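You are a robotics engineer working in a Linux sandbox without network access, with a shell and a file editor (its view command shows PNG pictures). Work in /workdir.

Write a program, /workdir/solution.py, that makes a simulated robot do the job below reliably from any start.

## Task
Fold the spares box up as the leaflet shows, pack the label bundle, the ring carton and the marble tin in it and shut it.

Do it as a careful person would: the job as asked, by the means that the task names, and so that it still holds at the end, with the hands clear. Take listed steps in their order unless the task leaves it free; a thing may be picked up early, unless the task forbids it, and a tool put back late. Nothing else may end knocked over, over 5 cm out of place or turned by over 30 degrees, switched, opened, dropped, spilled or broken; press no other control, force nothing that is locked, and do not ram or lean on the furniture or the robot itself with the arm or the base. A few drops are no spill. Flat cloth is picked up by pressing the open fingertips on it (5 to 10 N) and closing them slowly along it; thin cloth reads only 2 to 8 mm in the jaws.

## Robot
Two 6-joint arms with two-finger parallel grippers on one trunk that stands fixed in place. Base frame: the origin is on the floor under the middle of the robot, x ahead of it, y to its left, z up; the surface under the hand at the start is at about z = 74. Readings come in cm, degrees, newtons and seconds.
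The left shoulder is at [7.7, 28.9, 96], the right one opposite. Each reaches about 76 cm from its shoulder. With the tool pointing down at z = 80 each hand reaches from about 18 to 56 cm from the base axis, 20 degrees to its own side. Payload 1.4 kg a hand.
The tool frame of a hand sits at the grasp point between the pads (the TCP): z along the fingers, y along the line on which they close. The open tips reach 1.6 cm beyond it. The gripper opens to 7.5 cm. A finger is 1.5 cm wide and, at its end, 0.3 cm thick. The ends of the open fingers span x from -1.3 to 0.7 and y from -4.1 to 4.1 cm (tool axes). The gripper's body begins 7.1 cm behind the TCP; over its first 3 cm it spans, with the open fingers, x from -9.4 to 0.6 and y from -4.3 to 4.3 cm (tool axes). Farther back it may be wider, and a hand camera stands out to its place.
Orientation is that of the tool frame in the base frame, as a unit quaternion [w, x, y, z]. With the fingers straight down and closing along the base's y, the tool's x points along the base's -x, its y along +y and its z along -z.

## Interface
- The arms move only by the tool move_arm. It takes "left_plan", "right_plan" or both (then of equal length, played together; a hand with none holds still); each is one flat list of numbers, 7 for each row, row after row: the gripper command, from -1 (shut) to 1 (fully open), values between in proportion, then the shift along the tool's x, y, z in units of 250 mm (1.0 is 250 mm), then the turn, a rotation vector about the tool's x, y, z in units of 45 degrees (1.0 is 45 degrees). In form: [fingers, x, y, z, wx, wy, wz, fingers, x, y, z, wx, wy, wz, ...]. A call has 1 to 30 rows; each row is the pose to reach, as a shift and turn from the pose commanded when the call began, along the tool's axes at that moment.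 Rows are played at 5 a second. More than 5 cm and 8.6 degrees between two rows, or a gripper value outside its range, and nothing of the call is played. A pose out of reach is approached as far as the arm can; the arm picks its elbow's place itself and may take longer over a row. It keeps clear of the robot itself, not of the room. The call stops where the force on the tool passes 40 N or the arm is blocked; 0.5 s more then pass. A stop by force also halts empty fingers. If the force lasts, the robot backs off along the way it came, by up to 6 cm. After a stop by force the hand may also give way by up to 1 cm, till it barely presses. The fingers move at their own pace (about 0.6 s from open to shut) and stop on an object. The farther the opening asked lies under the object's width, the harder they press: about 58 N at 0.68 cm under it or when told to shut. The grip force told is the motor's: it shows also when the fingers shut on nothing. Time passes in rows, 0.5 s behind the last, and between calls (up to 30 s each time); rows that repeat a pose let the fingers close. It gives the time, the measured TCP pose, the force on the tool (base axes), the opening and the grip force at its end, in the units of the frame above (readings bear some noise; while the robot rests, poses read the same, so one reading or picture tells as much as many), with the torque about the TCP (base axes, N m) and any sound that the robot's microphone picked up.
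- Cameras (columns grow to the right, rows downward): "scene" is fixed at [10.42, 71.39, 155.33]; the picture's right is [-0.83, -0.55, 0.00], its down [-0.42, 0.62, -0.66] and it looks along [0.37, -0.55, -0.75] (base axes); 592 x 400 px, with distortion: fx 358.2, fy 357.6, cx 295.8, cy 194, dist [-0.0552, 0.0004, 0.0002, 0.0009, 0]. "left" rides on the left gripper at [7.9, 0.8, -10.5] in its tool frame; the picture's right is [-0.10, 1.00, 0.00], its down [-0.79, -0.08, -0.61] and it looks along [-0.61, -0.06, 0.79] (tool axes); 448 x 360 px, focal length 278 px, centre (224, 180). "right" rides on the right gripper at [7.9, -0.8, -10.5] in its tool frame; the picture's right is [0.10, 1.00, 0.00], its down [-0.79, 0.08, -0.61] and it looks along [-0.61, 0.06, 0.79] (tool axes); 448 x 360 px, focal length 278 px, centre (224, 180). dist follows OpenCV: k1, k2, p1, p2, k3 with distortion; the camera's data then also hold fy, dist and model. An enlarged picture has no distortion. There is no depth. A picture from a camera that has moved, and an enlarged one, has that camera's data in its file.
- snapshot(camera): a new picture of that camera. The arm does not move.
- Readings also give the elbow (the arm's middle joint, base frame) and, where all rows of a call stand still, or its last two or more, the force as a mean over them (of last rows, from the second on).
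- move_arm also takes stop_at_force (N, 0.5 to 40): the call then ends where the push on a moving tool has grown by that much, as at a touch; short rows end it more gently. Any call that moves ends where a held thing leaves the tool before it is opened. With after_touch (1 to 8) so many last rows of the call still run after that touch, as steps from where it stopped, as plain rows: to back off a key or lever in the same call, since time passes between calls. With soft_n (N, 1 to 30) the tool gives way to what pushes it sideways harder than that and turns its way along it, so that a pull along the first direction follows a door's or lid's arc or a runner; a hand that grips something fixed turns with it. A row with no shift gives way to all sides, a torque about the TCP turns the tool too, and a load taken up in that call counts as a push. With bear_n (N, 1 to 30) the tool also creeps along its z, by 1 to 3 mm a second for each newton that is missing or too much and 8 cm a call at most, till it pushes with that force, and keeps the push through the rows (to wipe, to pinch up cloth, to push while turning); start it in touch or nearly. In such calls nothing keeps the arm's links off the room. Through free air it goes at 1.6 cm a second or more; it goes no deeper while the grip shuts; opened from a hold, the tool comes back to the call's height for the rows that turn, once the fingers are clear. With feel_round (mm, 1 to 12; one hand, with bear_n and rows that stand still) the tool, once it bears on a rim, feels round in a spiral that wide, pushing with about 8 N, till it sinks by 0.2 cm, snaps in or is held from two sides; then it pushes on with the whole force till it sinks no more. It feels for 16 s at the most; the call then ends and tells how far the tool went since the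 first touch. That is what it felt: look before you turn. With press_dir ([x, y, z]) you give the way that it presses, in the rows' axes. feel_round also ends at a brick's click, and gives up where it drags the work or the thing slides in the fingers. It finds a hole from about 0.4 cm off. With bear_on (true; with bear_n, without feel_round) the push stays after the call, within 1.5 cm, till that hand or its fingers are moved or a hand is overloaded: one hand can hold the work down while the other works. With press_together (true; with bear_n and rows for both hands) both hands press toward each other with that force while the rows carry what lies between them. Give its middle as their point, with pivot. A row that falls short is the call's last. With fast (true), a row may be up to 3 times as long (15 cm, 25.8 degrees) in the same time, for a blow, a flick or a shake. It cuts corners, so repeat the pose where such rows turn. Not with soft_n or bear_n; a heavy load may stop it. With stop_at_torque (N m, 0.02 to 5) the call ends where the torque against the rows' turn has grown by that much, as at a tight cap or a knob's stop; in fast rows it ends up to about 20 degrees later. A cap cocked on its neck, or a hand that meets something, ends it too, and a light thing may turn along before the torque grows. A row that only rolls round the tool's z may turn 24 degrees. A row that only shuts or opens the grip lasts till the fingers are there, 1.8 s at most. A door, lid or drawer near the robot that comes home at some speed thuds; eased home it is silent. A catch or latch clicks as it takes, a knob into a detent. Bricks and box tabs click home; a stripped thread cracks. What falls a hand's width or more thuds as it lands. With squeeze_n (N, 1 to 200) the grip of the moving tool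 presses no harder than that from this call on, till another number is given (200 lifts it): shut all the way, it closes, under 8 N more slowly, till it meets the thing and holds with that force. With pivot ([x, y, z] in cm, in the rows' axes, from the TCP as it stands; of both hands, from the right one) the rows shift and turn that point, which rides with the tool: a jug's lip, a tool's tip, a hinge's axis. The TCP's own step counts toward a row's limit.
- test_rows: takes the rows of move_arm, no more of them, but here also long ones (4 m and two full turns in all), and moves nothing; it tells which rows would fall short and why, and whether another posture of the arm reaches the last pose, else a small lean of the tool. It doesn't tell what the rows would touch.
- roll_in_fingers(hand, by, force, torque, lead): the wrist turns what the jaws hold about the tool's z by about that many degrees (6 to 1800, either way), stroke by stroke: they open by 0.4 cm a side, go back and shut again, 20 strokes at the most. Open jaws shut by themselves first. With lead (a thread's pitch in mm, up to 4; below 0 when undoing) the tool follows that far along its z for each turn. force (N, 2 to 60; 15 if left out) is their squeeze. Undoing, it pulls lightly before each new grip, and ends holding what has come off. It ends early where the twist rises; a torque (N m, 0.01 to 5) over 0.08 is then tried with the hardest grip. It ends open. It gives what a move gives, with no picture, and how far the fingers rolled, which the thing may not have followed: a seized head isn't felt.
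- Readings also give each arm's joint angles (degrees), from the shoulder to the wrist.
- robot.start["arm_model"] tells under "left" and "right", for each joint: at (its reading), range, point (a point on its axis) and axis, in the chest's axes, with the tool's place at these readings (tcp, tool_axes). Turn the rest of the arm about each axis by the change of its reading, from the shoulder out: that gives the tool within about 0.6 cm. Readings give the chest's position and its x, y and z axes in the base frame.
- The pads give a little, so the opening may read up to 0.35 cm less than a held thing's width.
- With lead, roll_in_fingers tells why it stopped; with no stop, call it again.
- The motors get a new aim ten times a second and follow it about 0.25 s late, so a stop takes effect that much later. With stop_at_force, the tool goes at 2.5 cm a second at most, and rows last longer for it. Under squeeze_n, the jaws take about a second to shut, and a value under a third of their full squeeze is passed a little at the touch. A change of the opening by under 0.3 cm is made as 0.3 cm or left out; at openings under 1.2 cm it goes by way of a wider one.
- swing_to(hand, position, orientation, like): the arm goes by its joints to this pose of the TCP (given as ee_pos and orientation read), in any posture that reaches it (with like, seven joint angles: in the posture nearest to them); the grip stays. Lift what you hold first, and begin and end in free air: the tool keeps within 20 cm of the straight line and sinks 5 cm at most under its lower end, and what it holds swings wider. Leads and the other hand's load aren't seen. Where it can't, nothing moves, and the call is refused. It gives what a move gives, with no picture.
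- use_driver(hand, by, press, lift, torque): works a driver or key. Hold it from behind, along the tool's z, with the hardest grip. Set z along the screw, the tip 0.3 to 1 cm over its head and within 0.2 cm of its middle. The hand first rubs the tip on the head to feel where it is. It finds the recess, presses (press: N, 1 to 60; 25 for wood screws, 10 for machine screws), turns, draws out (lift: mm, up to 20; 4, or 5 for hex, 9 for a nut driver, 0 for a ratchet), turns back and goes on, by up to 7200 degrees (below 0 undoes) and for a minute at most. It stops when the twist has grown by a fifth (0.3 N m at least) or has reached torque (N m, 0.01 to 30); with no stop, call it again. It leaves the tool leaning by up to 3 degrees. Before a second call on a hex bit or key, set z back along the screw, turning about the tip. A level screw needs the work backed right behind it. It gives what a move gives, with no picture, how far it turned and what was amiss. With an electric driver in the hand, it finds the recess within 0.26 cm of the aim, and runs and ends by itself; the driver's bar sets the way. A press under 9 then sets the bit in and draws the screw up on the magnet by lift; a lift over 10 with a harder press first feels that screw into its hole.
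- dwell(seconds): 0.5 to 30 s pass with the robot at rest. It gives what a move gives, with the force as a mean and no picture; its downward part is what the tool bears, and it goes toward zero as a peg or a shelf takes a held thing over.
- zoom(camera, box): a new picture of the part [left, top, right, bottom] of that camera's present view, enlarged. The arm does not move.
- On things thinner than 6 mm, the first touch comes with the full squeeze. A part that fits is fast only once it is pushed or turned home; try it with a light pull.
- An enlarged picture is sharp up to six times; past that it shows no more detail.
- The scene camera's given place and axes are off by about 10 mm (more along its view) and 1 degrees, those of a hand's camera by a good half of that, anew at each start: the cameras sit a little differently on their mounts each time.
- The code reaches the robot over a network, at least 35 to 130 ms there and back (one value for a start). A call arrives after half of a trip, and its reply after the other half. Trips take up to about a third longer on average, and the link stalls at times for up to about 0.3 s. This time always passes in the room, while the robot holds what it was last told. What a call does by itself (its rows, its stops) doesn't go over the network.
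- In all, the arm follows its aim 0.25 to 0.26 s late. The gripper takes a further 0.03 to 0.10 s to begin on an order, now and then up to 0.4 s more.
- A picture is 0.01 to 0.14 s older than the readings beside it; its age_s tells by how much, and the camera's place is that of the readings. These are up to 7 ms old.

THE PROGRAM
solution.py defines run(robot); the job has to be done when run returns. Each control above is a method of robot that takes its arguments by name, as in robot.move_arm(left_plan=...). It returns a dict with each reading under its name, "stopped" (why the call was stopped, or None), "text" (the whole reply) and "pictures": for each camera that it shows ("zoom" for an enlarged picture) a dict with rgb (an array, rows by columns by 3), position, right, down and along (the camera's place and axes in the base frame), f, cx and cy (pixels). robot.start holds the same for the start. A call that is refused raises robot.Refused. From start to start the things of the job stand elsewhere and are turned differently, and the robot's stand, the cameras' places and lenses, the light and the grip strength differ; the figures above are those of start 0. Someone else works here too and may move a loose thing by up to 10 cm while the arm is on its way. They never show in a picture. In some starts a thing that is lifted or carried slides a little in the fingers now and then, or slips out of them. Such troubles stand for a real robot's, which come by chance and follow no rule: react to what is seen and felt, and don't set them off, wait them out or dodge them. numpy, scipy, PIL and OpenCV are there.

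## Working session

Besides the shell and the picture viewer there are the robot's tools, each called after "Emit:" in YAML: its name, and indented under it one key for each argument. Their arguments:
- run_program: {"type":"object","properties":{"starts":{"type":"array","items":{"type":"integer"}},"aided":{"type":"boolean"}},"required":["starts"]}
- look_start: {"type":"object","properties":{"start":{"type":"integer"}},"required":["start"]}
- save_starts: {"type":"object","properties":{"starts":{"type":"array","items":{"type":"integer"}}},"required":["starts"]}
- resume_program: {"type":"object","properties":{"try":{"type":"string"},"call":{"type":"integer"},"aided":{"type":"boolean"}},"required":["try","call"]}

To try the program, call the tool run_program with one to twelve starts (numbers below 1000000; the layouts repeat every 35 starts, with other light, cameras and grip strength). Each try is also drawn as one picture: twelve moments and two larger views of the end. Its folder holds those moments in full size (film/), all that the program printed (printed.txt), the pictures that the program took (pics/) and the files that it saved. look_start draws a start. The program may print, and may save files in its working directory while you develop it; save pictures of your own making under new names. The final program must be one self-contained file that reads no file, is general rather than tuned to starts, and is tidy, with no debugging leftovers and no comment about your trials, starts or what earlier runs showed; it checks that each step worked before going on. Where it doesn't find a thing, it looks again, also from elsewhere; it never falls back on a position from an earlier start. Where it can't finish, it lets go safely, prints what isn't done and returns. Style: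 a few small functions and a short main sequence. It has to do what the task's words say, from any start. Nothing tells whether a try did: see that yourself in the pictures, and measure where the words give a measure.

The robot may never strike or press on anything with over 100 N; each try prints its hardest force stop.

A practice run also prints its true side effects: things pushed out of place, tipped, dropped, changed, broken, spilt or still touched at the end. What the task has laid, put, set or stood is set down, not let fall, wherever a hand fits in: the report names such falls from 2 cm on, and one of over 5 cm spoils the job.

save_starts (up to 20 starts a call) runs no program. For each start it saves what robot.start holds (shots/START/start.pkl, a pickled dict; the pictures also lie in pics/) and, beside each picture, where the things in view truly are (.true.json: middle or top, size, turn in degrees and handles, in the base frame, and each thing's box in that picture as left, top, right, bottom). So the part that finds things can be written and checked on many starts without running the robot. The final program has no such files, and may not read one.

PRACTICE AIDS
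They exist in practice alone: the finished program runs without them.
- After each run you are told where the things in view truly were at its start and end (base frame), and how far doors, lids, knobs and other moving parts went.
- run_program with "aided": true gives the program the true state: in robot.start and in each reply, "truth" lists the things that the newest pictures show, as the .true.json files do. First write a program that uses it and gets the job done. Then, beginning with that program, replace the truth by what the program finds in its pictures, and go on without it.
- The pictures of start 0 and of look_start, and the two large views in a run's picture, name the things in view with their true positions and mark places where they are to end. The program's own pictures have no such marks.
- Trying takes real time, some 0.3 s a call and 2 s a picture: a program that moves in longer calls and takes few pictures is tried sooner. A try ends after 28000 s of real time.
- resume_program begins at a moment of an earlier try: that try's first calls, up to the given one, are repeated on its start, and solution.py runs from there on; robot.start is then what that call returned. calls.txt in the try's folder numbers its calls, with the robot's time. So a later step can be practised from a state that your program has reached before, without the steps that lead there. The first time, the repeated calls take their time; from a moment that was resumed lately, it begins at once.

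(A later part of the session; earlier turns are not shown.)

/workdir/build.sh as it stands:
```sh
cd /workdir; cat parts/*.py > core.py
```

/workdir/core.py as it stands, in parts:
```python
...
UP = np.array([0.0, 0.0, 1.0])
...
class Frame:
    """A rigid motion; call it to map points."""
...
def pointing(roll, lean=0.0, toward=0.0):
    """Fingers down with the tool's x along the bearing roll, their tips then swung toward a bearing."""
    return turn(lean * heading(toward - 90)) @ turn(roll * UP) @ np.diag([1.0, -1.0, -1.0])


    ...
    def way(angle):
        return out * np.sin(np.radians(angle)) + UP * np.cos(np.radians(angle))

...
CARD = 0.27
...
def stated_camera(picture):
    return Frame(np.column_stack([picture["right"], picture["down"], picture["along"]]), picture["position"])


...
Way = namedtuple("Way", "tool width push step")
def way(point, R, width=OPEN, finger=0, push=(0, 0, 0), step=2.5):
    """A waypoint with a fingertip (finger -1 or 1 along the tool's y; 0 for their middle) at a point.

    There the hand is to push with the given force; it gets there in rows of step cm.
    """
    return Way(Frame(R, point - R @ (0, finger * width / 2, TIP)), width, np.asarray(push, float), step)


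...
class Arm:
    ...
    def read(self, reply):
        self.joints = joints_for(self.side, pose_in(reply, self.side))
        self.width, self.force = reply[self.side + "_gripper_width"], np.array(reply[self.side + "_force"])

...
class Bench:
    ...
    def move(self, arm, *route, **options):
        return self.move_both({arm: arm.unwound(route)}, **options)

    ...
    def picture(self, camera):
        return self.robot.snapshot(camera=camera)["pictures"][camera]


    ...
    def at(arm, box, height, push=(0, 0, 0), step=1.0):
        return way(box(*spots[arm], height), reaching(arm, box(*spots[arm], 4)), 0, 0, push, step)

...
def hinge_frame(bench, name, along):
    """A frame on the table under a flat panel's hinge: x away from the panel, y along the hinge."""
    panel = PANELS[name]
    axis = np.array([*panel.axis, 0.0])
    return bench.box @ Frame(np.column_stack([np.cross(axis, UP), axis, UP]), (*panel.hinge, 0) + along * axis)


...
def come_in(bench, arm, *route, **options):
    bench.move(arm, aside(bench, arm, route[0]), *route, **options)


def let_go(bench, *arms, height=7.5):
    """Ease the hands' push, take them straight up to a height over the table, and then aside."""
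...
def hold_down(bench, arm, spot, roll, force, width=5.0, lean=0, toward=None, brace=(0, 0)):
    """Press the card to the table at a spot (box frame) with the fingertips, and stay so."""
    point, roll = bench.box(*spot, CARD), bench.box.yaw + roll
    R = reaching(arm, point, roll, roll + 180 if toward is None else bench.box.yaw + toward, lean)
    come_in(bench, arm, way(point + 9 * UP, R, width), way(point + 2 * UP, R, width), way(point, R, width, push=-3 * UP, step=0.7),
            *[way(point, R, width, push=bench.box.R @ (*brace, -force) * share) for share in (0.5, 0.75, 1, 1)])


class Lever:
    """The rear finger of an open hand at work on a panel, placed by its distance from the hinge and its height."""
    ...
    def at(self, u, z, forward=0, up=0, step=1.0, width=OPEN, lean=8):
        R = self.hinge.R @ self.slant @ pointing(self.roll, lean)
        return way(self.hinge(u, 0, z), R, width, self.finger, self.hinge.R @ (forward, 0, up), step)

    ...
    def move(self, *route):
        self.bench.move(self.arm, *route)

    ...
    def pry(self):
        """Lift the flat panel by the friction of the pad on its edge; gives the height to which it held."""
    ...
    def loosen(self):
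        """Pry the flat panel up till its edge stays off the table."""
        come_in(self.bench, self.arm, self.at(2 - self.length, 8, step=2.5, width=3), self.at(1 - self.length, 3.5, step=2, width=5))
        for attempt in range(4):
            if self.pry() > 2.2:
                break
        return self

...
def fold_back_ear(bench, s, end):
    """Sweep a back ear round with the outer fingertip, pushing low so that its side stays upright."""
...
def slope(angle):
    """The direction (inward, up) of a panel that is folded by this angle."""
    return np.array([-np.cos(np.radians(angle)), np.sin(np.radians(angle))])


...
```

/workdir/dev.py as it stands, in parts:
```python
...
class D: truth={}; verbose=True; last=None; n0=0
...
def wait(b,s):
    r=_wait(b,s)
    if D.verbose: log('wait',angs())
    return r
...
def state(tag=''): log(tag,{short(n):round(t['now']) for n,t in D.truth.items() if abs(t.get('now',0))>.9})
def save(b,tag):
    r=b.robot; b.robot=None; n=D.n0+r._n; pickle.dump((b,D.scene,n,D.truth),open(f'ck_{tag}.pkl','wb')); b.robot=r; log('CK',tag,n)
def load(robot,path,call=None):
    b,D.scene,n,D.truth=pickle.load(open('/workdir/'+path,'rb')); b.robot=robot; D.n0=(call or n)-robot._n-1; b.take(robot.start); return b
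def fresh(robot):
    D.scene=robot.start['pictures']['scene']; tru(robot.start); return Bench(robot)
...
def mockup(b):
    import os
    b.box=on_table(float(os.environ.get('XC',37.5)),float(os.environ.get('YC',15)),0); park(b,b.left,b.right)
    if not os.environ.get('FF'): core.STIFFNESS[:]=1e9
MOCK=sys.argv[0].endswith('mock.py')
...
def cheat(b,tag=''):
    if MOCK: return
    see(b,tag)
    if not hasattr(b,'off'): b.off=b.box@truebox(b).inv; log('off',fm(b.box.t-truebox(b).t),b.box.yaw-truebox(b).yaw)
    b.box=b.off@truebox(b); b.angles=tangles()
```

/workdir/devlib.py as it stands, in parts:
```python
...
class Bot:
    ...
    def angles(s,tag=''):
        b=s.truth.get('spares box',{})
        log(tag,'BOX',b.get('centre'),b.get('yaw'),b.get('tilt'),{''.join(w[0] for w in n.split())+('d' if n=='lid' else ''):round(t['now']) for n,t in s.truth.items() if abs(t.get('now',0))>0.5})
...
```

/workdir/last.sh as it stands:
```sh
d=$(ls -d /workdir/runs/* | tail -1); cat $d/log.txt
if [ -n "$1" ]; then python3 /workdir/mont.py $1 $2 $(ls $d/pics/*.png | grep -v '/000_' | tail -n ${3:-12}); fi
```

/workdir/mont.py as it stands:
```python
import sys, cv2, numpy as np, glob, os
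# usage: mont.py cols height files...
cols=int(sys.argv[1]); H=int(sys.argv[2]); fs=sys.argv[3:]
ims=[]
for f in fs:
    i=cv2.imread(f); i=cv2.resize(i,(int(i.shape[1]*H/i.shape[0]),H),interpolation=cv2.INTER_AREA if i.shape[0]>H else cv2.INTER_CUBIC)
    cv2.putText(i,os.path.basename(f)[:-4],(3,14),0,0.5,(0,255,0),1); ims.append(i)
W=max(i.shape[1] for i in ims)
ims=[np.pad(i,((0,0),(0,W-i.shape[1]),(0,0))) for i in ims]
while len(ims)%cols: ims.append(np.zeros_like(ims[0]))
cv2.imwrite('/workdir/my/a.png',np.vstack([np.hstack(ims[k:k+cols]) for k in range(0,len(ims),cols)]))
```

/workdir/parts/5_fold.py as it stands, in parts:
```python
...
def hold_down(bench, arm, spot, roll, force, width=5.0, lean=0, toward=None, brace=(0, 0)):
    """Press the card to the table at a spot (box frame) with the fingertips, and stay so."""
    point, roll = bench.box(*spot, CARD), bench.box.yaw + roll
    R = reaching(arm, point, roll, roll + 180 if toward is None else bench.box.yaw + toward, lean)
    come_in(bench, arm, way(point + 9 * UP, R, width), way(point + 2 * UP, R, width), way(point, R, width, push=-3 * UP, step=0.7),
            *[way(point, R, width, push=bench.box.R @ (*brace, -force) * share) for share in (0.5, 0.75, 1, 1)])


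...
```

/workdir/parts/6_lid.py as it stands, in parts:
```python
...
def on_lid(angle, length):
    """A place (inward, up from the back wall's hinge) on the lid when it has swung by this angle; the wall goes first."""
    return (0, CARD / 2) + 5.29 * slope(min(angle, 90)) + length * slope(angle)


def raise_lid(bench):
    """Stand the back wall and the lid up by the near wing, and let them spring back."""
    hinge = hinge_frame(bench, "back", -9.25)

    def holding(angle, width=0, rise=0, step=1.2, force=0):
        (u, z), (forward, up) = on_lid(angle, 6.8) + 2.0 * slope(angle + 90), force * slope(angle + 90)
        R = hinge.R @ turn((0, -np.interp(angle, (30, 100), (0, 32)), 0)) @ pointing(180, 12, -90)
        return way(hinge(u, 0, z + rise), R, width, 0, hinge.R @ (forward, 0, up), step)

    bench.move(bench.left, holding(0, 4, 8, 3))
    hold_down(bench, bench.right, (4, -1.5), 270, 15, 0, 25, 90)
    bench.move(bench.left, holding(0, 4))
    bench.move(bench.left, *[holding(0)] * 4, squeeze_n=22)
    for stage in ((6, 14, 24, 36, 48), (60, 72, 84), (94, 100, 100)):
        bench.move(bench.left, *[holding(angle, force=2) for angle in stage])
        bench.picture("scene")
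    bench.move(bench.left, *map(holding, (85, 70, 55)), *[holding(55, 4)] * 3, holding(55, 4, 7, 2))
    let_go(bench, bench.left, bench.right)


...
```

View /workdir/my/a.png

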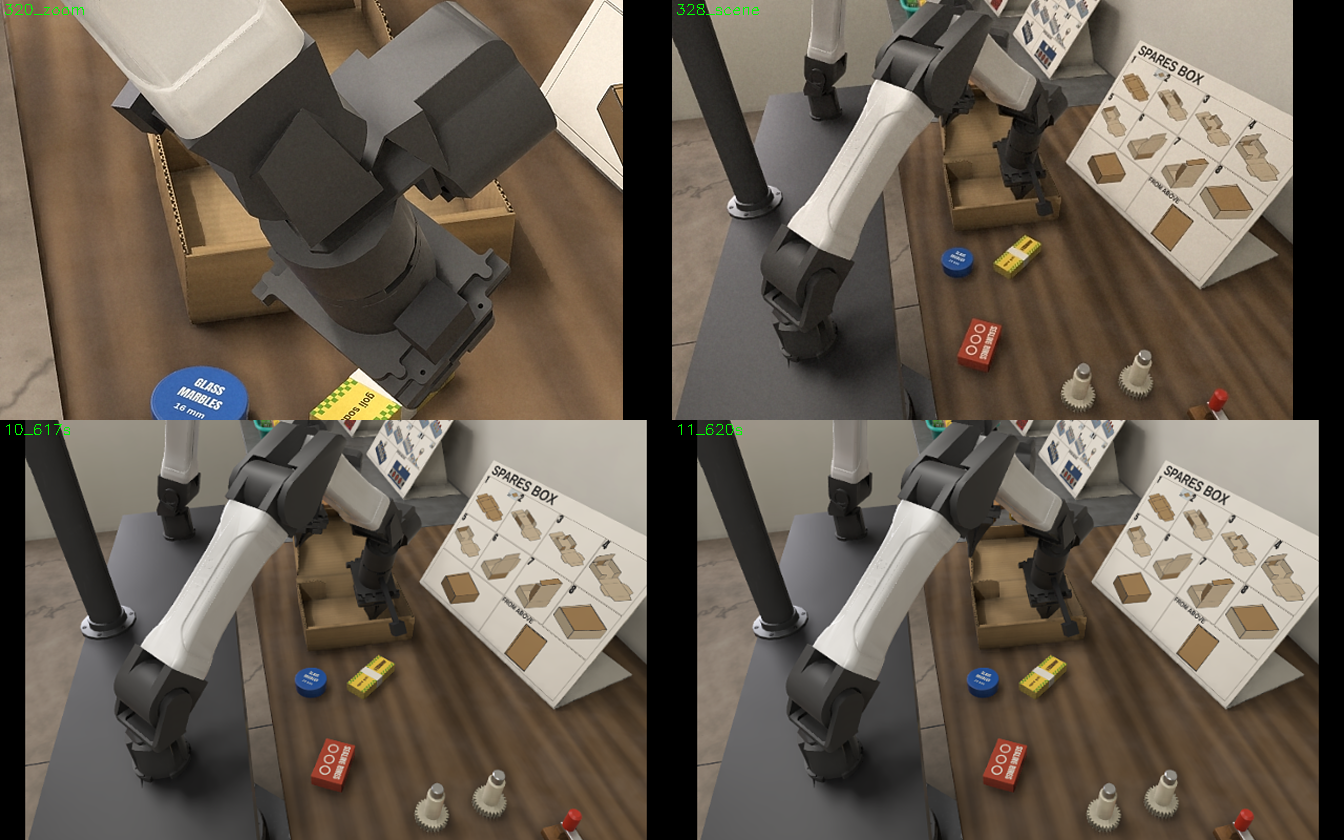

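```bash
cd /workdir; python3 - <<'E'
import pickle,sys; from core import *
P=pickle.load(open('runs/080_start17/pics.pkl','rb'))[-1]['pic']; C=stated_camera(P)
for uv in ((908,245),(935,415),(958,256),(1018,257)):
    u,v=(uv[0]-672)/1.05,uv[1]/1.05; d=C.R@[(u-P['cx'])/P['f'],(v-P['cy'])/P['f'],1]; print(C.t+d*(74+2*(uv[0]>950)-C.t[2])/d[2])
E
```

```text
[20.4349975  -2.85864831 74.        ]
[ 21.25998576 -35.68500673  74.        ]
[28.65192333 -9.51132536 76.        ]
[ 38.69453085 -11.83101455  76.        ]
```

```bash
cd /workdir; python3 - <<'E'
s=open('parts/6_lid.py').read()
s=s[:s.index("def raise_lid")]+'''def behind_lid(bench, angle, force=2.0, shift=(0, 0), step=1.2):
    """The waypoint at which the shut fingers hold the lid at this angle from outside."""
    hinge, stand_off = hinge_frame(bench, "back", -2), np.interp(angle, (20, 60, 90, 170), (3.0, 1.2, 0.3, CARD / 2))
    u, z = on_lid(angle, np.interp(angle, (20, 90, 170), (13.2, 12.2, 13.2))) - stand_off * slope(angle + 90) + shift
    forward, up = force * slope(angle + 90)
    R = hinge.R @ pointing(-90, np.interp(angle, (45, 90, 150), (45, 28, 20)))
    return way(hinge(u, 0, z), R, 0, 0, hinge.R @ (forward, 0, up), step)


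def raise_lid(bench):
    """Stand the back wall and the lid up, and let them spring back."""
    lever = Lever(bench, bench.left, hinge_frame(bench, "back", -2), 20.1, -90, 2.5, 6)
    bench.move(bench.left, lever.at(-19, 10, step=3, width=3))
    hold_down(bench, bench.right, (2, 1), 270, 16, 0, 25, 90, (0, 3))
    lever.loosen()
    bench.move(bench.left, lever.at(-20, 14, step=2), behind_lid(bench, 13, 0, (-6, 10), 3), behind_lid(bench, 13, 0, (-5, 0.5), 2), behind_lid(bench, 13, 0))
    for stage in ((20, 30, 40, 50), (60, 70, 80, 90), (98, 104, 104)):
        bench.move(bench.left, *[behind_lid(bench, angle) for angle in stage])
        bench.picture("scene")
    bench.move(bench.left, *[behind_lid(bench, angle, 0) for angle in (90, 75, 60, 45)], behind_lid(bench, 45, 0, (-5, 0), 2), behind_lid(bench, 45, 0, (-6, 8), 3))
    let_go(bench, bench.right)


def shut_lid(bench):
    R = bench.box.R @ pointing(190, 25, 75)
    rim = bench.box(10.15, -2.5, 5.45)
    come_in(bench, bench.right, way(rim + 5 * UP, R, 2.5), way(rim + UP, R, 2.5, step=1.5), way(rim, R, 2.5, push=-3 * UP, step=0.7),
            *[way(rim, R, 2.5, push=-force * UP) for force in (6, 9, 9)])
    bench.move(bench.left, behind_lid(bench, 40, 0, (-4, 9), 3), behind_lid(bench, 40, 0, (-3, 0), 2), behind_lid(bench, 40, 0))
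    for stage in ((50, 60, 70, 80, 90), (100, 110), (120, 130), (140,)):
        bench.move(bench.left, *[behind_lid(bench, angle) for angle in stage])
        bench.picture("scene")
    here = bench.right.tool
    bench.move(bench.right, Way(here, 2.5, np.zeros(3), 0.5), Way(Frame(t=bench.box.R @ (0.5, -2, 2)) @ here, 2.5, np.zeros(3), 1),
               Way(Frame(t=bench.box.R @ (-3, -16, 6)) @ here, 2.5, np.zeros(3), 2.5))
    bench.picture("scene")
    for stage in ((150, 155), (160, 165), (170, 175), (180, 180)):
        bench.move(bench.left, *[behind_lid(bench, angle) for angle in stage])
        bench.picture("scene")
    for force in (6, 12, 20):
        bench.move(bench.left, *[behind_lid(bench, 180, force)] * 3)
        bench.picture("scene")
    bench.move(bench.left, *[behind_lid(bench, 180, force) for force in (8, 0)], behind_lid(bench, 180, 0, (0, 2), 0.5), behind_lid(bench, 180, 0, (0, 12), 2))
'''
open('parts/6_lid.py','w').write(s)
E
sh build.sh
cat > solution.py <<'E'
import sys; sys.path.insert(0,'/workdir')
from dev import *
@guard
def run(robot):
    if MOCK: b=fresh(robot); mockup(b); D.verbose=False
    else: b=load(robot,'runs/080_start17/ck_wings.pkl',265); D.now=D.truth
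    raise_lid(b)
    cheat(b); state(); save(b,'raised')
    shut_lid(b); cheat(b); b.wait(5); cheat(b); state()
E
FF=1 GAP=2.0 YC=4 python3 mock.py 17; sed -n 262,268p runs/080_start17/calls.txt | cut -c1-100
```

```text
call 17 hands 1.2 4 fm wrist
call 19 limit left 1.6 23 [35. 34. 96.] [-24.  28.  86.  86.  50. -33.]
call 29 hands 1.9 1 body fore
start 17 calls 48
262 592.5 s dwell
263 594.3 s move_arm
264 599.3 s move_arm
265 599.4 s zoom
266 602.6 s move_arm
267 609.2 s move_arm
268 610.6 s move_arm
```

```bash
cd /workdir; sed -i 's/hold_down(bench, bench.right, (2, 1), 270, 16, 0, 25, 90, (0, 3))/hold_down(bench, bench.right, (3, -1), 270, 16, 0, 28, 90, (0, 2))/; s/behind_lid(bench, 13, 0, (-6, 10), 3)/behind_lid(bench, 13, 0, (-6, 8), 3)/' parts/6_lid.py; sh build.sh; FF=1 GAP=2.0 YC=4 python3 mock.py 17
```

```text
call 19 limit left 1.6 23 [35. 34. 96.] [-24.  28.  86.  86.  50. -33.]
call 29 hands 1.9 1 body fore
start 17 calls 48
```

Emit:
resume_program:
  try: "runs/080_start17"
  call: 265
  aided: true

```text
start 17: the program ran to its end; ended at 713 s after 68 calls; force stops 0; side effects: sp box flap is still touched; picture: runs/081_start17/film.png
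truly, at the start (base frame, cm): spares box middle [37.7, 15.2, 74.1], turned -9.0 degrees; label bundle middle [38.2, -11.5, 74.9], turned -142.0 degrees; spares box inside top [37.8, 15.3, 74.3], turned -9.0 degrees; ring carton middle [27.7, -28.0, 75.0], turned -120.0 degrees; marble tin middle [27.5, -10.7, 75.0], turned -42.0 degrees; spares box back wall middle [39.4, 25.6, 74.1], turned to 0.0 degrees (shut 90.0, open 0.0); spares box left side middle [25.1, 17.2, 74.1], turned to 0.0 degrees (shut 90.0, open 0.0); spares box front wall middle [36.1, 4.7, 74.1], turned to -0.0 degrees (shut 90.0, open 0.0); spares box left back ear middle [26.7, 27.5, 74.1], turned to 0.0 degrees (shut 90.0, open 0.0); spares box wall top middle [35.6, 1.8, 74.1], turned to -0.0 degrees (shut 90.0, open 0.0); spares box right side middle [50.4, 13.2, 74.1], turned to 0.0 degrees (shut 90.0, open 0.0); spares box left front ear middle [23.4, 6.8, 74.1], turned to -0.0 degrees (shut 90.0, open 0.0); spares box inner wall middle [35.1, -1.1, 74.1], turned to 0.0 degrees (shut 90.0, open 0.0); spares box right back ear middle [52.0, 23.6, 74.1], turned to 0.0 degrees (shut 90.0, open 0.0); spares box right front ear middle [48.7, 2.8, 74.1], turned to -0.0 degrees (shut 90.0, open 0.0); spares box lid middle [40.9, 35.6, 74.1], turned to 0.0 degrees (shut 90.0, open 0.0)
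truly, at the end (base frame, cm): spares box middle [40.7, 0.5, 74.2], turned -3.0 degrees; label bundle middle [38.2, -11.7, 74.9], turned -144.0 degrees; spares box inside top [40.7, 0.7, 74.3], turned -3.0 degrees; ring carton middle [27.7, -28.0, 75.0], turned -120.0 degrees; marble tin middle [27.5, -10.7, 75.0], turned -42.0 degrees; spares box lid flap middle [41.0, 6.0, 90.8], turned to -51.0 degrees (shut 90.0, open 0.0); spares box wall top middle [40.4, -7.0, 79.5], turned to 78.9 degrees (shut 90.0, open 0.0); spares box front wall middle [40.3, -7.4, 76.8], turned to 89.6 degrees (shut 90.0, open 0.0); spares box inner wall middle [40.4, -6.7, 77.0], turned to 100.2 degrees (shut 90.0, open 0.0); spares box right front ear middle [47.6, -7.4, 76.9], turned to 89.9 degrees (shut 90.0, open 0.0); spares box lid middle [41.1, 9.3, 82.5], turned to 99.7 degrees (shut 90.0, open 0.0); spares box left lid wing middle [31.9, 7.9, 81.7], turned to 106.8 degrees (shut 90.0, open 0.0); spares box right side middle [50.9, 0.1, 76.8], turned to 88.5 degrees (shut 90.0, open 0.0); spares box right lid wing middle [50.1, 7.1, 81.7], turned to 106.3 degrees (shut 90.0, open 0.0); spares box left back ear middle [32.6, 6.2, 76.9], turned to 140.9 degrees (shut 90.0, open 0.0); spares box right back ear middle [49.3, 5.4, 76.9], turned to 141.7 degrees (shut 90.0, open 0.0)
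truly, parts that move: spares box back wall turns from 90 (shut) to 0 (open) degrees: 0 at the start, 0 to 39 on the way, 39 at the end; spares box left side turns from 90 (shut) to 0 (open) degrees: 0 at the start, 0 to 89.2 on the way, 88.3 at the end; spares box front wall turns from 90 (shut) to 0 (open) degrees: -0 at the start, -0 to 89.6 on the way, 89.6 at the end; spares box left back ear turns from 90 (shut) to 0 (open) degrees: 0 at the start, 0 to 172 on the way, 140.9 at the end; spares box wall top turns from 90 (shut) to 0 (open) degrees: -0 at the start, -0 to 90.1 on the way, 78.9 at the end; spares box right side turns from 90 (shut) to 0 (open) degrees: 0 at the start, 0 to 89.2 on the way, 88.5 at the end; spares box left front ear turns from 90 (shut) to 0 (open) degrees: -0 at the start, -0 to -0 on the way, -0 at the end; spares box inner wall turns from 90 (shut) to 0 (open) degrees: 0 at the start, 0 to 100.2 on the way, 100.2 at the end
```

```bash
cd /workdir; ./last.sh 4 260 16
```

```text
265 raise_lid l -1.8,25.3,10.2 e0.2,-0.1,-0.0 F0,-0,-2 w2.9 [38.8,5.7 -1] lf=99 wt=90 fw=90 llw=95 iw=89 rlw=98 rfe=90 lbe=82 ls=89
267 come_in r 2.1,-1.5,-0.1 e-0.9,-0.5,-0.3 F-1,-4,21 w0.0 rs=89 rbe=84
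268 come_in l -2.5,24.2,3.8 e-0.5,-0.3,-0.0 F0,0,1 w5.0 [38.9,5.7 -1] lf=96
269 meet_edge l -2.3,25.6,0.4 e-0.3,0.2,-0.1 F0,-0,4 w7.5 lf=2
270 meet_edge l -2.2,24.8,0.5 e-0.2,-0.3,0.0 F0,5,6 w7.5 lf=0
271 meet_edge l -2.2,24.7,0.4 e-0.2,-0.1,0.3 F-1,5,10 w7.5 
272 pry l -2.2,21.3,6.8 e-0.2,-2.4,0.2 F-0,1,-2 w7.5 lf=28
273 pry l -2.4,22.2,4.6 e-0.4,-0.0,-0.4 F-0,0,2 w7.5 
274 pry l -2.2,26.2,2.9 e-0.2,0.0,-0.1 F-2,-0,-0 w7.5 
275 meet_edge l -2.2,26.1,0.4 e-0.2,0.0,-0.1 F0,-0,6 w7.5 lf=0
276 meet_edge l -2.1,25.3,0.5 e-0.1,-0.3,0.1 F2,4,4 w7.5 
277 meet_edge l -2.1,25.2,0.4 e-0.1,-0.1,0.3 F0,5,10 w7.5 
278 pry l -2.1,21.8,6.9 e-0.1,-2.5,0.3 F0,-0,-1 w7.5 lf=26
279 pry l -2.3,22.8,4.8 e-0.3,0.1,-0.2 F0,0,1 w7.5 
280 pry l -2.2,26.9,2.9 e-0.2,0.2,-0.2 F-2,-1,1 w7.5 
281 meet_edge l -2.2,26.7,0.4 e-0.2,0.1,-0.1 F-1,-0,7 w7.5 lf=0
282 meet_edge l -2.0,26.2,0.5 e-0.0,-0.0,0.0 F0,7,6 w7.5 
283 meet_edge l -2.1,26.0,0.4 e-0.1,-0.2,0.3 F-0,5,11 w7.5 
284 pry l -2.3,22.5,6.9 e-0.3,-2.5,0.3 F1,1,-2 w7.5 lf=25
285 pry l -2.3,23.2,4.8 e-0.3,-0.2,-0.2 F-0,1,1 w7.5 
286 pry l -2.0,27.6,2.9 e-0.0,0.1,-0.2 F-3,0,1 w7.5 
287 meet_edge l -2.2,27.4,0.4 e-0.2,0.0,-0.1 F-2,-0,6 w7.5 lf=0
288 meet_edge l -2.1,26.8,0.4 e-0.1,-0.1,0.0 F1,6,7 w7.5 
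289 meet_edge l -2.1,26.7,0.4 e-0.1,-0.0,0.3 F-0,5,11 w7.5 
290 pry l -2.3,22.8,7.0 e-0.3,-2.9,0.4 F1,-0,-2 w7.5 lf=25
291 pry l -2.3,23.7,5.0 e-0.3,-0.1,-0.0 F-0,0,2 w7.5 
292 pry l -2.1,28.3,3.0 e-0.1,0.1,-0.2 F-4,0,1 w7.5 
293 raise_lid l -2.5,29.6,2.2 e-0.5,3.0,0.8 F1,13,8 w0.2 lf=50
294 raise_lid l -2.2,24.0,13.6 e-0.2,3.2,0.7 F2,13,11 w0.2 [38.9,5.6 -1] lf=6 ld=50
  pic lf=3 ld=52
296 raise_lid l -2.1,8.5,17.9 e-0.1,0.3,0.3 F-1,4,2 w0.2 lf=-50 rbe=131 ld=93 bw=19 lbe=129
298 raise_lid l -2.1,5.7,16.9 e-0.1,0.6,-0.6 F-3,4,-1 w0.2 lf=-57 rbe=139 ld=102 rlw=110 bw=21
300 raise_lid l -0.8,27.9,16.6 e1.2,-0.1,-3.0 F-0,-7,-9 w0.2 [39.6,8.5 -3 T5] lf=-2 rbe=85 ld=24 bw=18 llw=99
301 let_go r 4.0,-16.2,9.7 e0.4,-0.1,0.0 F2,0,0 w0.0 [40.8,11.5 -3 T8] lf=-8 ld=42 rlw=98 bw=7 lbe=82
see  
 {'bw': 7, 'ls': 89, 'fw': 90, 'lbe': 82, 'wt': 90, 'rs': 89, 'lfe': 90, 'iw': 89, 'rbe': 85, 'rfe': 90, 'ld': 42, 'llw': 99, 'rlw': 98, 'lf': -8}
CK raised 302
303 come_in r 6.6,-4.8,2.8 e-3.5,-2.3,-2.7 F-0,-0,18 w2.4 [40.3,11.6 -2 T9] 
304 shut_lid l -1.7,24.6,11.1 e0.3,1.4,0.9 F1,9,5 w0.2 [42.1,9.3 -2] lf=8 ld=38 bw=-0
305 shut_lid l -1.2,8.1,18.0 e0.8,-0.1,0.4 F6,3,2 w0.2 lf=-44 rbe=98 ld=92 bw=14
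307 shut_lid l -1.2,4.2,17.5 e0.8,0.3,0.3 F-0,2,1 w0.2 [42.0,9.1 -1] lf=-54 rbe=134 ld=97 rlw=108 llw=109 bw=23
309 shut_lid l -1.1,0.4,14.7 e0.9,0.5,-0.6 F1,3,2 w0.2 lf=-68 rbe=156 rlw=112 ld=116 llw=114
311 shut_lid l -1.1,-1.0,13.3 e0.9,0.8,-0.5 F1,2,2 w0.2 lf=-73 rbe=162 ld=123 lbe=161
313 shut_lid r 3.9,-21.0,7.1 e0.0,-0.1,0.2 F3,1,0 w2.5 [41.2,5.6 -3] lf=-71 ld=126 llw=112 lbe=158 bw=12
315 shut_lid l -1.6,-4.9,11.8 e0.4,-1.0,0.7 F-2,-0,6 w0.2 [41.2,5.7 -4] lf=-85 lbe=167 bw=26
317 shut_lid l -1.6,-6.0,10.4 e0.4,-1.2,1.5 F0,0,10 w0.2 [41.3,5.8 -4] lf=-94 lbe=172 bw=35
319 shut_lid l -1.7,-6.2,10.1 e0.3,-1.0,3.4 F-1,4,18 w0.2 lf=-96 llw=115 rlw=115
321 shut_lid l -1.7,-6.3,9.9 e0.3,-1.0,4.3 F-1,5,23 w0.2 lf=-98 wt=87 llw=116 iw=93 bw=36 rlw=116
323 shut_lid l -1.7,-6.3,9.6 e0.3,-1.0,4.1 F1,5,26 w0.2 lf=-101 wt=83 llw=122 iw=96 bw=37 rlw=122
325 shut_lid l -2.0,-6.3,9.0 e0.0,-1.0,3.4 F-4,5,30 w0.2 lf=-102 wt=82 llw=132 iw=97 rlw=132
  pic bw=38
327 shut_lid l -2.1,-6.3,8.6 e-0.1,-1.0,3.1 F-6,6,34 w0.2 lf=-104 wt=81 llw=143 iw=98 ls=88 rlw=143
329 shut_lid l -1.7,-5.3,17.4 e0.3,-0.0,-0.2 F1,0,-1 w0.2 [40.8,0.8 -3] lf=-52 wt=79 iw=100 ld=100 llw=107 rlw=106 lbe=143 rbe=144
see  
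wait [40.7,0.6 -3] lf=-51 lbe=141 rbe=142
see  [40.7,0.5 -3] 
 {'bw': 39, 'ls': 88, 'fw': 90, 'lbe': 141, 'wt': 79, 'rs': 88, 'lfe': 90, 'iw': 100, 'rbe': 142, 'rfe': 90, 'ld': 100, 'llw': 107, 'rlw': 106, 'lf': -51}
```

```bash
cd /workdir; python3 - <<'E'
s=open('parts/6_lid.py').read()
s=s.replace("lever.at(-19, 10, step=3, width=3)","lever.at(-21.5, 10, step=3)").replace("    lever.loosen()\n    bench.move(bench.left, lever.at(-20, 14, step=2)","    lever.pry()\n    bench.move(bench.left, lever.at(-21, 14, step=2)")
open('parts/6_lid.py','w').write(s)
s=open('solution.py').read()
s=s.replace("    shut_lid(b)","    if not MOCK and b.angles['back']<35: return\n    shut_lid(b)")
open('solution.py','w').write(s)
E
sh build.sh
```

```text
(no output)
```

Emit:
resume_program:
  try: "runs/080_start17"
  call: 265
  aided: true

```text
start 17: the program ran to its end; ended at 646 s after 21 calls; force stops 0; side effects: none; picture: runs/082_start17/film.png
truly, at the start (base frame, cm): spares box middle [37.7, 15.2, 74.1], turned -9.0 degrees; label bundle middle [38.2, -11.5, 74.9], turned -142.0 degrees; spares box inside top [37.8, 15.3, 74.3], turned -9.0 degrees; ring carton middle [27.7, -28.0, 75.0], turned -120.0 degrees; marble tin middle [27.5, -10.7, 75.0], turned -42.0 degrees; spares box back wall middle [39.4, 25.6, 74.1], turned to 0.0 degrees (shut 90.0, open 0.0); spares box left side middle [25.1, 17.2, 74.1], turned to 0.0 degrees (shut 90.0, open 0.0); spares box front wall middle [36.1, 4.7, 74.1], turned to -0.0 degrees (shut 90.0, open 0.0); spares box left back ear middle [26.7, 27.5, 74.1], turned to 0.0 degrees (shut 90.0, open 0.0); spares box wall top middle [35.6, 1.8, 74.1], turned to -0.0 degrees (shut 90.0, open 0.0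); spares box right side middle [50.4, 13.2, 74.1], turned to 0.0 degrees (shut 90.0, open 0.0); spares box left front ear middle [23.4, 6.8, 74.1], turned to -0.0 degrees (shut 90.0, open 0.0); spares box inner wall middle [35.1, -1.1, 74.1], turned to 0.0 degrees (shut 90.0, open 0.0); spares box right back ear middle [52.0, 23.6, 74.1], turned to 0.0 degrees (shut 90.0, open 0.0); spares box right front ear middle [48.7, 2.8, 74.1], turned to -0.0 degrees (shut 90.0, open 0.0); spares box lid middle [40.9, 35.6, 74.1], turned to 0.0 degrees (shut 90.0, open 0.0)
truly, at the end (base frame, cm): spares box middle [38.9, 5.7, 74.1], turned -1.0 degrees; label bundle middle [38.2, -11.5, 74.9], turned -142.0 degrees; spares box inside top [38.9, 5.9, 74.3], turned -1.0 degrees; ring carton middle [27.7, -28.0, 75.0], turned -120.0 degrees; marble tin middle [27.5, -10.7, 75.0], turned -42.0 degrees; spares box wall top middle [38.7, -1.9, 79.5], turned to 90.1 degrees (shut 90.0, open 0.0); spares box front wall middle [38.7, -2.3, 76.8], turned to 89.5 degrees (shut 90.0, open 0.0); spares box lid flap middle [39.4, 32.0, 81.0], turned to 98.0 degrees (shut 90.0, open 0.0); spares box lid middle [39.3, 25.9, 76.7], turned to 15.4 degrees (shut 90.0, open 0.0); spares box right side middle [49.0, 5.5, 76.8], turned to 89.2 degrees (shut 90.0, open 0.0); spares box left lid wing middle [29.7, 25.8, 78.7], turned to 94.8 degrees (shut 90.0, open 0.0); spares box right lid wing middle [48.7, 25.4, 78.7], turned to 98.2 degrees (shut 90.0, open 0.0); spares box left side middle [28.7, 5.9, 76.8], turned to 89.2 degrees (shut 90.0, open 0.0); filling nozzle middle [40.9, 53.0, 76.5], turned -90.0 degrees; filling nozzle middle [33.4, 53.0, 76.5], turned -90.0 degrees; spares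 box right back ear middle [46.3, 13.4, 76.8], turned to 84.4 degrees (shut 90.0, open 0.0)
truly, parts that move: spares box back wall turns from 90 (shut) to 0 (open) degrees: 0 at the start, 0 to 17.8 on the way, 2.6 at the end; spares box left side turns from 90 (shut) to 0 (open) degrees: 0 at the start, 0 to 89.2 on the way, 89.2 at the end; spares box front wall turns from 90 (shut) to 0 (open) degrees: -0 at the start, -0 to 89.5 on the way, 89.5 at the end; spares box left back ear turns from 90 (shut) to 0 (open) degrees: 0 at the start, 0 to 82.2 on the way, 82.2 at the end; spares box wall top turns from 90 (shut) to 0 (open) degrees: -0 at the start, -0 to 90.1 on the way, 90.1 at the end; spares box right side turns from 90 (shut) to 0 (open) degrees: 0 at the start, 0 to 89.2 on the way, 89.2 at the end; spares box left front ear turns from 90 (shut) to 0 (open) degrees: -0 at the start, -0 to -0 on the way, -0 at the end; spares box inner wall turns from 90 (shut) to 0 (open) degrees: 0 at the start, 0 to 0 on the way, 0 at the end
```

```bash
cd /workdir; ./last.sh 4 260 16
```

```text
265 raise_lid l -1.7,25.6,10.5 e0.3,-0.1,-0.1 F0,-0,-2 w7.5 [38.8,5.7 -1] lf=99 wt=90 fw=90 llw=95 rlw=98 ls=89 lbe=82 rbe=84 rs=89
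267 come_in r 2.1,-1.5,-0.0 e-0.9,-0.5,-0.3 F-3,-4,20 w0.0 
268 meet_edge l -2.4,25.4,0.2 e-0.4,-0.0,-0.4 F-0,1,7 w7.5 [38.9,5.7 -1] 
269 meet_edge l -2.3,25.1,0.2 e-0.3,0.2,0.0 F2,8,5 w7.5 
270 meet_edge l -2.2,24.0,0.3 e-0.2,-0.6,0.1 F2,7,2 w7.5 
271 meet_edge l -2.3,24.1,0.1 e-0.3,0.1,0.2 F1,4,10 w7.5 
272 pry l -2.2,22.9,6.5 e-0.2,-0.2,0.1 F-0,6,-2 w7.5 ld=11 bw=10
273 pry l -2.0,20.9,10.3 e-0.0,-0.2,-0.1 F-0,5,-1 w7.5 ld=25 bw=13
274 pry l -2.0,17.7,13.5 e0.0,-0.8,-0.1 F1,3,-2 w7.5 ld=43
275 pry l -2.0,24.2,8.0 e-0.0,0.0,-0.3 F-0,-1,1 w7.5 ld=12 bw=-0
276 raise_lid l -2.3,26.7,1.3 e-0.3,0.1,-0.1 F3,3,-1 w0.0 
277 raise_lid l -2.1,20.4,13.1 e-0.1,-0.4,0.2 F3,2,-1 w0.0 ld=41 bw=18
279 raise_lid l -1.9,7.4,18.1 e0.1,-0.8,0.5 F-1,-0,0 w0.0 bw=3 ld=15
281 raise_lid l -2.1,4.7,17.5 e-0.1,-0.5,-0.0 F-4,3,-0 w0.0 
283 raise_lid l 0.1,29.2,18.8 e2.1,1.1,-0.9 F-0,-1,-1 w0.0 
284 let_go r 2.8,-16.6,9.5 e0.0,-0.4,-0.1 F4,1,0 w0.0 
see  
 {'bw': 3, 'ls': 89, 'fw': 90, 'lbe': 82, 'wt': 90, 'rs': 89, 'lfe': 90, 'iw': 89, 'rbe': 84, 'rfe': 90, 'ld': 15, 'llw': 95, 'rlw': 98, 'lf': 98}
CK raised 285
```

```bash
cd /workdir; cat > solution.py <<'E'
import sys; sys.path.insert(0,'/workdir')
from dev import *
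def swing(bench, arm, at, end):
    come_in(bench, arm, at(75, 7.5, 1, 2.5), at(75, gap=1, step=1.5), at(90))
    bench.move(arm, *map(at, np.linspace(102, end, 5)), at(end), at(end))
    bench.wait(1); bench.picture('scene')
    bench.move(arm, *[at(angle, gap=0.1, step=1.2) for angle in np.linspace(end, 80, 5)], at(80, 7.5, 0.3, 1.5))
@guard
def run(robot):
    if MOCK: b=fresh(robot); mockup(b); D.verbose=False
    else: b=load(robot,'runs/080_start17/ck_wings.pkl',265); D.now=D.truth
    core.swing_ear=swing
    hold_down(b,b.right,(2,-3),270,10,0,20,90)
    for s in (-1,1): fold_back_ear(b,s,168)
    let_go(b,b.left,b.right,height=11); cheat(b); save(b,'ears')
    raise_lid(b)
    cheat(b); state(); save(b,'raised')
    if not MOCK and b.angles['back']<35: return
    shut_lid(b); cheat(b); b.wait(5); cheat(b); state()
E
FF=1 GAP=2.0 YC=5.7 XC=38.8 python3 mock.py 17
```

```text
call 3 hands 2.0 20 cam wrist
call 4 hands -1.6 8 cam wrist
call 7 hands -1.7 2 cam wrist
call 8 hands -1.9 14 cam wrist
call 9 hands -1.9 15 cam wrist
call 12 hands -2.0 0 cam wrist
call 13 hands -1.9 6 cam wrist
call 30 limit left 1.0 23 [38. 36. 95.] [-26.  32.  78.  87.  51. -35.]
call 33 limit left 1.7 0 [37. 34. 95.] [-24.  32.  82.  86.  49. -31.]
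call 40 hands 1.8 1 body fore
start 17 calls 59
```

```bash
cd /workdir; python3 - <<'E'
s=open('parts/5_fold.py').read()
s=s.replace("point, roll = bench.box(*spot, CARD), bench.box.yaw + roll","point, roll = bench.box((*spot, CARD)[:3]), bench.box.yaw + roll")
open('parts/5_fold.py','w').write(s)
s=open('solution.py').read()
s=s.replace("hold_down(b,b.right,(2,-3),270,10,0,20,90)","hold_down(b,b.right,(0,-7.5,5.6),270,12,5,30,90)")
open('solution.py','w').write(s)
E
sh build.sh; FF=1 GAP=2.0 YC=5.7 XC=38.8 python3 mock.py 17
```

```text
call 9 hands 0.4 14 cam wrist
call 12 hands 0.9 0 cam wrist
call 30 limit left 1.0 23 [38. 36. 95.] [-26.  32.  78.  87.  51. -35.]
call 33 limit left 1.7 0 [37. 34. 95.] [-24.  32.  82.  86.  49. -31.]
call 40 hands 1.8 1 body fore
start 17 calls 59
```

```bash
cd /workdir; sed -i 's/(0,-7.5,5.6),270,12,5,30,90/(-3,-7.5,5.6),270,12,5,42,90/' solution.py; FF=1 GAP=2.0 YC=5.7 XC=38.8 python3 mock.py 17
```

```text
call 30 limit left 1.0 23 [38. 36. 95.] [-26.  32.  78.  87.  51. -35.]
call 33 limit left 1.7 0 [37. 34. 95.] [-24.  32.  82.  86.  49. -31.]
call 40 hands 1.8 1 body fore
start 17 calls 59
```

Emit:
resume_program:
  try: "runs/080_start17"
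  call: 265
  aided: true

```text
start 17: the program ran to its end; ended at 683 s after 33 calls; force stops 0; side effects: none; picture: runs/083_start17/film.png
truly, at the start (base frame, cm): spares box middle [37.7, 15.2, 74.1], turned -9.0 degrees; label bundle middle [38.2, -11.5, 74.9], turned -142.0 degrees; spares box inside top [37.8, 15.3, 74.3], turned -9.0 degrees; ring carton middle [27.7, -28.0, 75.0], turned -120.0 degrees; marble tin middle [27.5, -10.7, 75.0], turned -42.0 degrees; spares box back wall middle [39.4, 25.6, 74.1], turned to 0.0 degrees (shut 90.0, open 0.0); spares box left side middle [25.1, 17.2, 74.1], turned to 0.0 degrees (shut 90.0, open 0.0); spares box front wall middle [36.1, 4.7, 74.1], turned to -0.0 degrees (shut 90.0, open 0.0); spares box left back ear middle [26.7, 27.5, 74.1], turned to 0.0 degrees (shut 90.0, open 0.0); spares box wall top middle [35.6, 1.8, 74.1], turned to -0.0 degrees (shut 90.0, open 0.0); spares box right side middle [50.4, 13.2, 74.1], turned to 0.0 degrees (shut 90.0, open 0.0); spares box left front ear middle [23.4, 6.8, 74.1], turned to -0.0 degrees (shut 90.0, open 0.0); spares box inner wall middle [35.1, -1.1, 74.1], turned to 0.0 degrees (shut 90.0, open 0.0); spares box right back ear middle [52.0, 23.6, 74.1], turned to 0.0 degrees (shut 90.0, open 0.0); spares box right front ear middle [48.7, 2.8, 74.1], turned to -0.0 degrees (shut 90.0, open 0.0); spares box lid middle [40.9, 35.6, 74.1], turned to 0.0 degrees (shut 90.0, open 0.0)
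truly, at the end (base frame, cm): spares box middle [39.1, 6.0, 74.1], turned -1.0 degrees; label bundle middle [38.2, -11.5, 74.9], turned -142.0 degrees; spares box inside top [39.1, 6.2, 74.3], turned -1.0 degrees; ring carton middle [27.7, -28.0, 75.0], turned -120.0 degrees; marble tin middle [27.5, -10.7, 75.0], turned -42.0 degrees; spares box lid flap middle [39.4, 26.9, 88.6], turned to 98.5 degrees (shut 90.0, open 0.0); spares box wall top middle [39.0, -1.6, 79.5], turned to 90.0 degrees (shut 90.0, open 0.0); spares box front wall middle [39.0, -1.9, 76.8], turned to 89.5 degrees (shut 90.0, open 0.0); spares box lid middle [39.4, 23.7, 81.9], turned to 22.3 degrees (shut 90.0, open 0.0); spares box right lid wing middle [48.8, 22.3, 83.5], turned to 98.2 degrees (shut 90.0, open 0.0); spares box left lid wing middle [29.8, 22.6, 83.5], turned to 94.8 degrees (shut 90.0, open 0.0); spares box right side middle [49.3, 5.8, 76.8], turned to 89.2 degrees (shut 90.0, open 0.0); spares box left side middle [28.9, 6.2, 76.8], turned to 89.2 degrees (shut 90.0, open 0.0); filling nozzle middle [40.9, 53.0, 76.5], turned -90.0 degrees; filling nozzle middle [33.4, 53.0, 76.5], turned -90.0 degrees; filling nozzle middle [48.4, 53.0, 76.5], turned -90.0 degrees
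truly, parts that move: spares box back wall turns from 90 (shut) to 0 (open) degrees: 0 at the start, 0 to 65.5 on the way, 25.2 at the end; spares box left side turns from 90 (shut) to 0 (open) degrees: 0 at the start, 0 to 89.3 on the way, 89.2 at the end; spares box front wall turns from 90 (shut) to 0 (open) degrees: -0 at the start, -0 to 90.5 on the way, 89.5 at the end; spares box left back ear turns from 90 (shut) to 0 (open) degrees: 0 at the start, 0 to 172 on the way, 97 at the end; spares box wall top turns from 90 (shut) to 0 (open) degrees: -0 at the start, -0 to 90.1 on the way, 90 at the end; spares box right side turns from 90 (shut) to 0 (open) degrees: 0 at the start, 0 to 89.3 on the way, 89.2 at the end; spares box left front ear turns from 90 (shut) to 0 (open) degrees: -0 at the start, -0 to -0 on the way, -0 at the end; spares box inner wall turns from 90 (shut) to 0 (open) degrees: 0 at the start, 0 to 0 on the way, 0 at the end
```

```bash
cd /workdir; ./last.sh 4 260 16
```

```text
266 come_in r -3.4,-7.7,5.3 e-0.4,-0.2,-0.3 F-3,-2,18 w5.0 [39.0,5.8 -1] wt=90 fw=90 lf=99 ls=89 llw=95 rlw=98 rs=89 lbe=82 rbe=84
267 come_in l -4.1,7.8,1.5 e0.2,-0.4,-0.0 F-2,2,0 w3.2 lbe=97
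268 swing l -7.9,3.8,1.1 e-0.4,-0.1,-0.1 F-2,1,2 w2.9 lbe=172
wait 
271 swing l -4.0,9.4,9.1 e0.4,0.1,0.0 F-0,-1,-2 w3.2 [39.0,5.9 -1] lbe=97
272 come_in l 3.9,7.9,1.5 e-0.4,-0.4,-0.0 F4,-0,-2 w3.2 rbe=97
273 swing l 7.9,3.9,1.4 e0.4,-0.2,0.2 F-5,2,1 w3.2 [39.1,5.9 -1] rbe=172
wait 
276 swing l 4.5,9.4,8.9 e0.1,-0.0,-0.1 F0,-1,-2 w3.2 rbe=98
277 let_go l 4.4,14.1,10.8 e-0.0,0.3,-0.2 F4,-0,0 w3.2 r -3.0,-16.3,10.9 e-0.0,-0.2,-0.1 F3,1,-1 w5.0 [39.1,6.0 -1] fw=90
see  
CK ears 278
279 raise_lid l -2.2,25.5,10.5 e-0.2,-0.2,-0.1 F3,1,-0 w7.5 
280 come_in r 2.0,-1.5,-0.0 e-1.0,-0.5,-0.3 F-3,-4,21 w0.0 
281 meet_edge l -2.3,25.2,0.2 e-0.3,-0.1,-0.3 F0,1,5 w7.5 
282 meet_edge l -2.2,24.9,0.2 e-0.2,0.2,0.0 F1,8,5 w7.5 
283 meet_edge l -2.3,25.0,0.1 e-0.3,0.1,0.3 F1,5,11 w7.5 
284 pry l -2.2,23.0,6.5 e-0.2,-0.9,0.2 F2,4,-1 w7.5 ld=10 bw=10
285 pry l -2.0,20.8,10.4 e-0.0,-0.4,0.1 F0,5,-1 w7.5 ld=25 bw=13
286 pry l -1.9,17.6,13.5 e0.1,-0.9,-0.1 F1,2,-1 w7.5 ld=44 bw=12
287 pry l -2.2,24.0,8.0 e-0.2,-0.1,-0.3 F-0,-1,2 w7.5 ld=12 bw=-0
288 raise_lid l -2.2,26.5,1.2 e-0.2,-0.1,-0.2 F3,2,-2 w0.0 
289 raise_lid l -2.0,20.4,12.9 e-0.0,-0.3,0.0 F3,3,-1 w0.0 ld=42 bw=17
291 raise_lid l -1.8,7.6,17.9 e0.2,-0.6,0.3 F-2,0,-1 w0.0 ld=48 bw=56
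293 raise_lid l -2.0,4.8,17.4 e0.0,-0.4,-0.1 F-3,1,-1 w0.0 bw=66
295 raise_lid l 0.6,29.2,18.4 e2.6,1.1,-1.2 F0,0,-0 w0.0 bw=25 ld=22
296 let_go r 2.8,-16.5,9.9 e0.1,-0.3,0.3 F3,3,0 w0.0 
see  
 {'bw': 25, 'ls': 89, 'fw': 90, 'lbe': 97, 'wt': 90, 'rs': 89, 'lfe': 90, 'iw': 89, 'rbe': 98, 'rfe': 90, 'ld': 22, 'llw': 95, 'rlw': 98, 'lf': 98}
CK raised 297
```

```bash
cd /workdir; sed -i 's/np.interp(angle, (20, 90, 170), (13.2, 12.2, 13.2))/np.interp(angle, (20, 55, 90), (13.2, 12.2, 9.5))/; s/np.interp(angle, (45, 90, 150), (45, 28, 20))/np.interp(angle, (60, 100, 150), (45, 32, 20))/' parts/6_lid.py; sh build.sh; grep -n zoom runs/083_start17/calls.txt | tail -2
cat > solution.py <<'E'
import sys; sys.path.insert(0,'/workdir')
from dev import *
@guard
def run(robot):
    if MOCK: b=fresh(robot); mockup(b); D.verbose=False
    else: b=load(robot,'runs/083_start17/ck_raised.pkl',298); D.now=D.truth
    shut_lid(b); cheat(b); b.wait(5); cheat(b); state()
E
FF=1 GAP=2.0 YC=5.7 XC=38.8 python3 mock.py 17
```

```text
279:279 638.3 s zoom
298:298 682.7 s zoom
call 3 limit left 1.0 6 [37. 34. 94.] [-24.  34.  81.  87.  49. -33.]
start 17 calls 29
```

Emit:
resume_program:
  try: "runs/083_start17"
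  call: 298
  aided: true

```text
start 17: the program ran to its end; ended at 719 s after 30 calls; force stops 0; side effects: none; picture: runs/084_start17/film.png
truly, at the start (base frame, cm): spares box middle [37.7, 15.2, 74.1], turned -9.0 degrees; label bundle middle [38.2, -11.5, 74.9], turned -142.0 degrees; spares box inside top [37.8, 15.3, 74.3], turned -9.0 degrees; ring carton middle [27.7, -28.0, 75.0], turned -120.0 degrees; marble tin middle [27.5, -10.7, 75.0], turned -42.0 degrees; spares box back wall middle [39.4, 25.6, 74.1], turned to 0.0 degrees (shut 90.0, open 0.0); spares box left side middle [25.1, 17.2, 74.1], turned to 0.0 degrees (shut 90.0, open 0.0); spares box front wall middle [36.1, 4.7, 74.1], turned to -0.0 degrees (shut 90.0, open 0.0); spares box left back ear middle [26.7, 27.5, 74.1], turned to 0.0 degrees (shut 90.0, open 0.0); spares box wall top middle [35.6, 1.8, 74.1], turned to -0.0 degrees (shut 90.0, open 0.0); spares box right side middle [50.4, 13.2, 74.1], turned to 0.0 degrees (shut 90.0, open 0.0); spares box left front ear middle [23.4, 6.8, 74.1], turned to -0.0 degrees (shut 90.0, open 0.0); spares box inner wall middle [35.1, -1.1, 74.1], turned to 0.0 degrees (shut 90.0, open 0.0); spares box right back ear middle [52.0, 23.6, 74.1], turned to 0.0 degrees (shut 90.0, open 0.0); spares box right front ear middle [48.7, 2.8, 74.1], turned to -0.0 degrees (shut 90.0, open 0.0); spares box lid middle [40.9, 35.6, 74.1], turned to 0.0 degrees (shut 90.0, open 0.0)
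truly, at the end (base frame, cm): spares box middle [41.6, -8.7, 75.1], turned 4.0 degrees; label bundle middle [38.8, -18.5, 74.9], turned -178.0 degrees; spares box inside top [41.6, -8.5, 75.2], turned 4.0 degrees; ring carton middle [27.7, -28.0, 75.0], turned -120.0 degrees; marble tin middle [27.5, -10.7, 75.0], turned -42.0 degrees; spares box lid flap middle [40.6, 5.9, 91.0], turned to 94.4 degrees (shut 90.0, open 0.0); spares box wall top middle [42.0, -15.6, 81.2], turned to 90.0 degrees (shut 90.0, open 0.0); spares box front wall middle [42.1, -16.2, 78.6], turned to 89.5 degrees (shut 90.0, open 0.0); spares box left lid wing middle [31.2, 3.6, 84.3], turned to 94.7 degrees (shut 90.0, open 0.0); spares box lid middle [40.6, 6.1, 83.4], turned to 49.8 degrees (shut 90.0, open 0.0); spares box right side middle [51.7, -7.7, 77.7], turned to 89.2 degrees (shut 90.0, open 0.0); spares box right lid wing middle [50.1, 4.8, 84.3], turned to 98.1 degrees (shut 90.0, open 0.0); spares box right back ear middle [48.3, -0.8, 76.9], turned to 97.4 degrees (shut 90.0, open 0.0); spares box left side middle [31.4, -9.0, 77.7], turned to 89.2 degrees (shut 90.0, open 0.0); spares box left back ear middle [33.8, -1.7, 76.9], turned to 96.9 degrees (shut 90.0, open 0.0); spares box back wall middle [40.9, 1.6, 75.2], turned to 30.7 degrees (shut 90.0, open 0.0)
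truly, parts that move: spares box back wall turns from 90 (shut) to 0 (open) degrees: 0 at the start, 0 to 78 on the way, 30.7 at the end; spares box left side turns from 90 (shut) to 0 (open) degrees: 0 at the start, 0 to 89.3 on the way, 89.2 at the end; spares box front wall turns from 90 (shut) to 0 (open) degrees: -0 at the start, -0 to 90.5 on the way, 89.5 at the end; spares box left back ear turns from 90 (shut) to 0 (open) degrees: 0 at the start, 0 to 172 on the way, 96.9 at the end; spares box wall top turns from 90 (shut) to 0 (open) degrees: -0 at the start, -0 to 90.1 on the way, 90 at the end; spares box right side turns from 90 (shut) to 0 (open) degrees: 0 at the start, 0 to 89.3 on the way, 89.2 at the end; spares box left front ear turns from 90 (shut) to 0 (open) degrees: -0 at the start, -0 to -0 on the way, -0 at the end; spares box inner wall turns from 90 (shut) to 0 (open) degrees: 0 at the start, 0 to 0 on the way, 0 at the end
```

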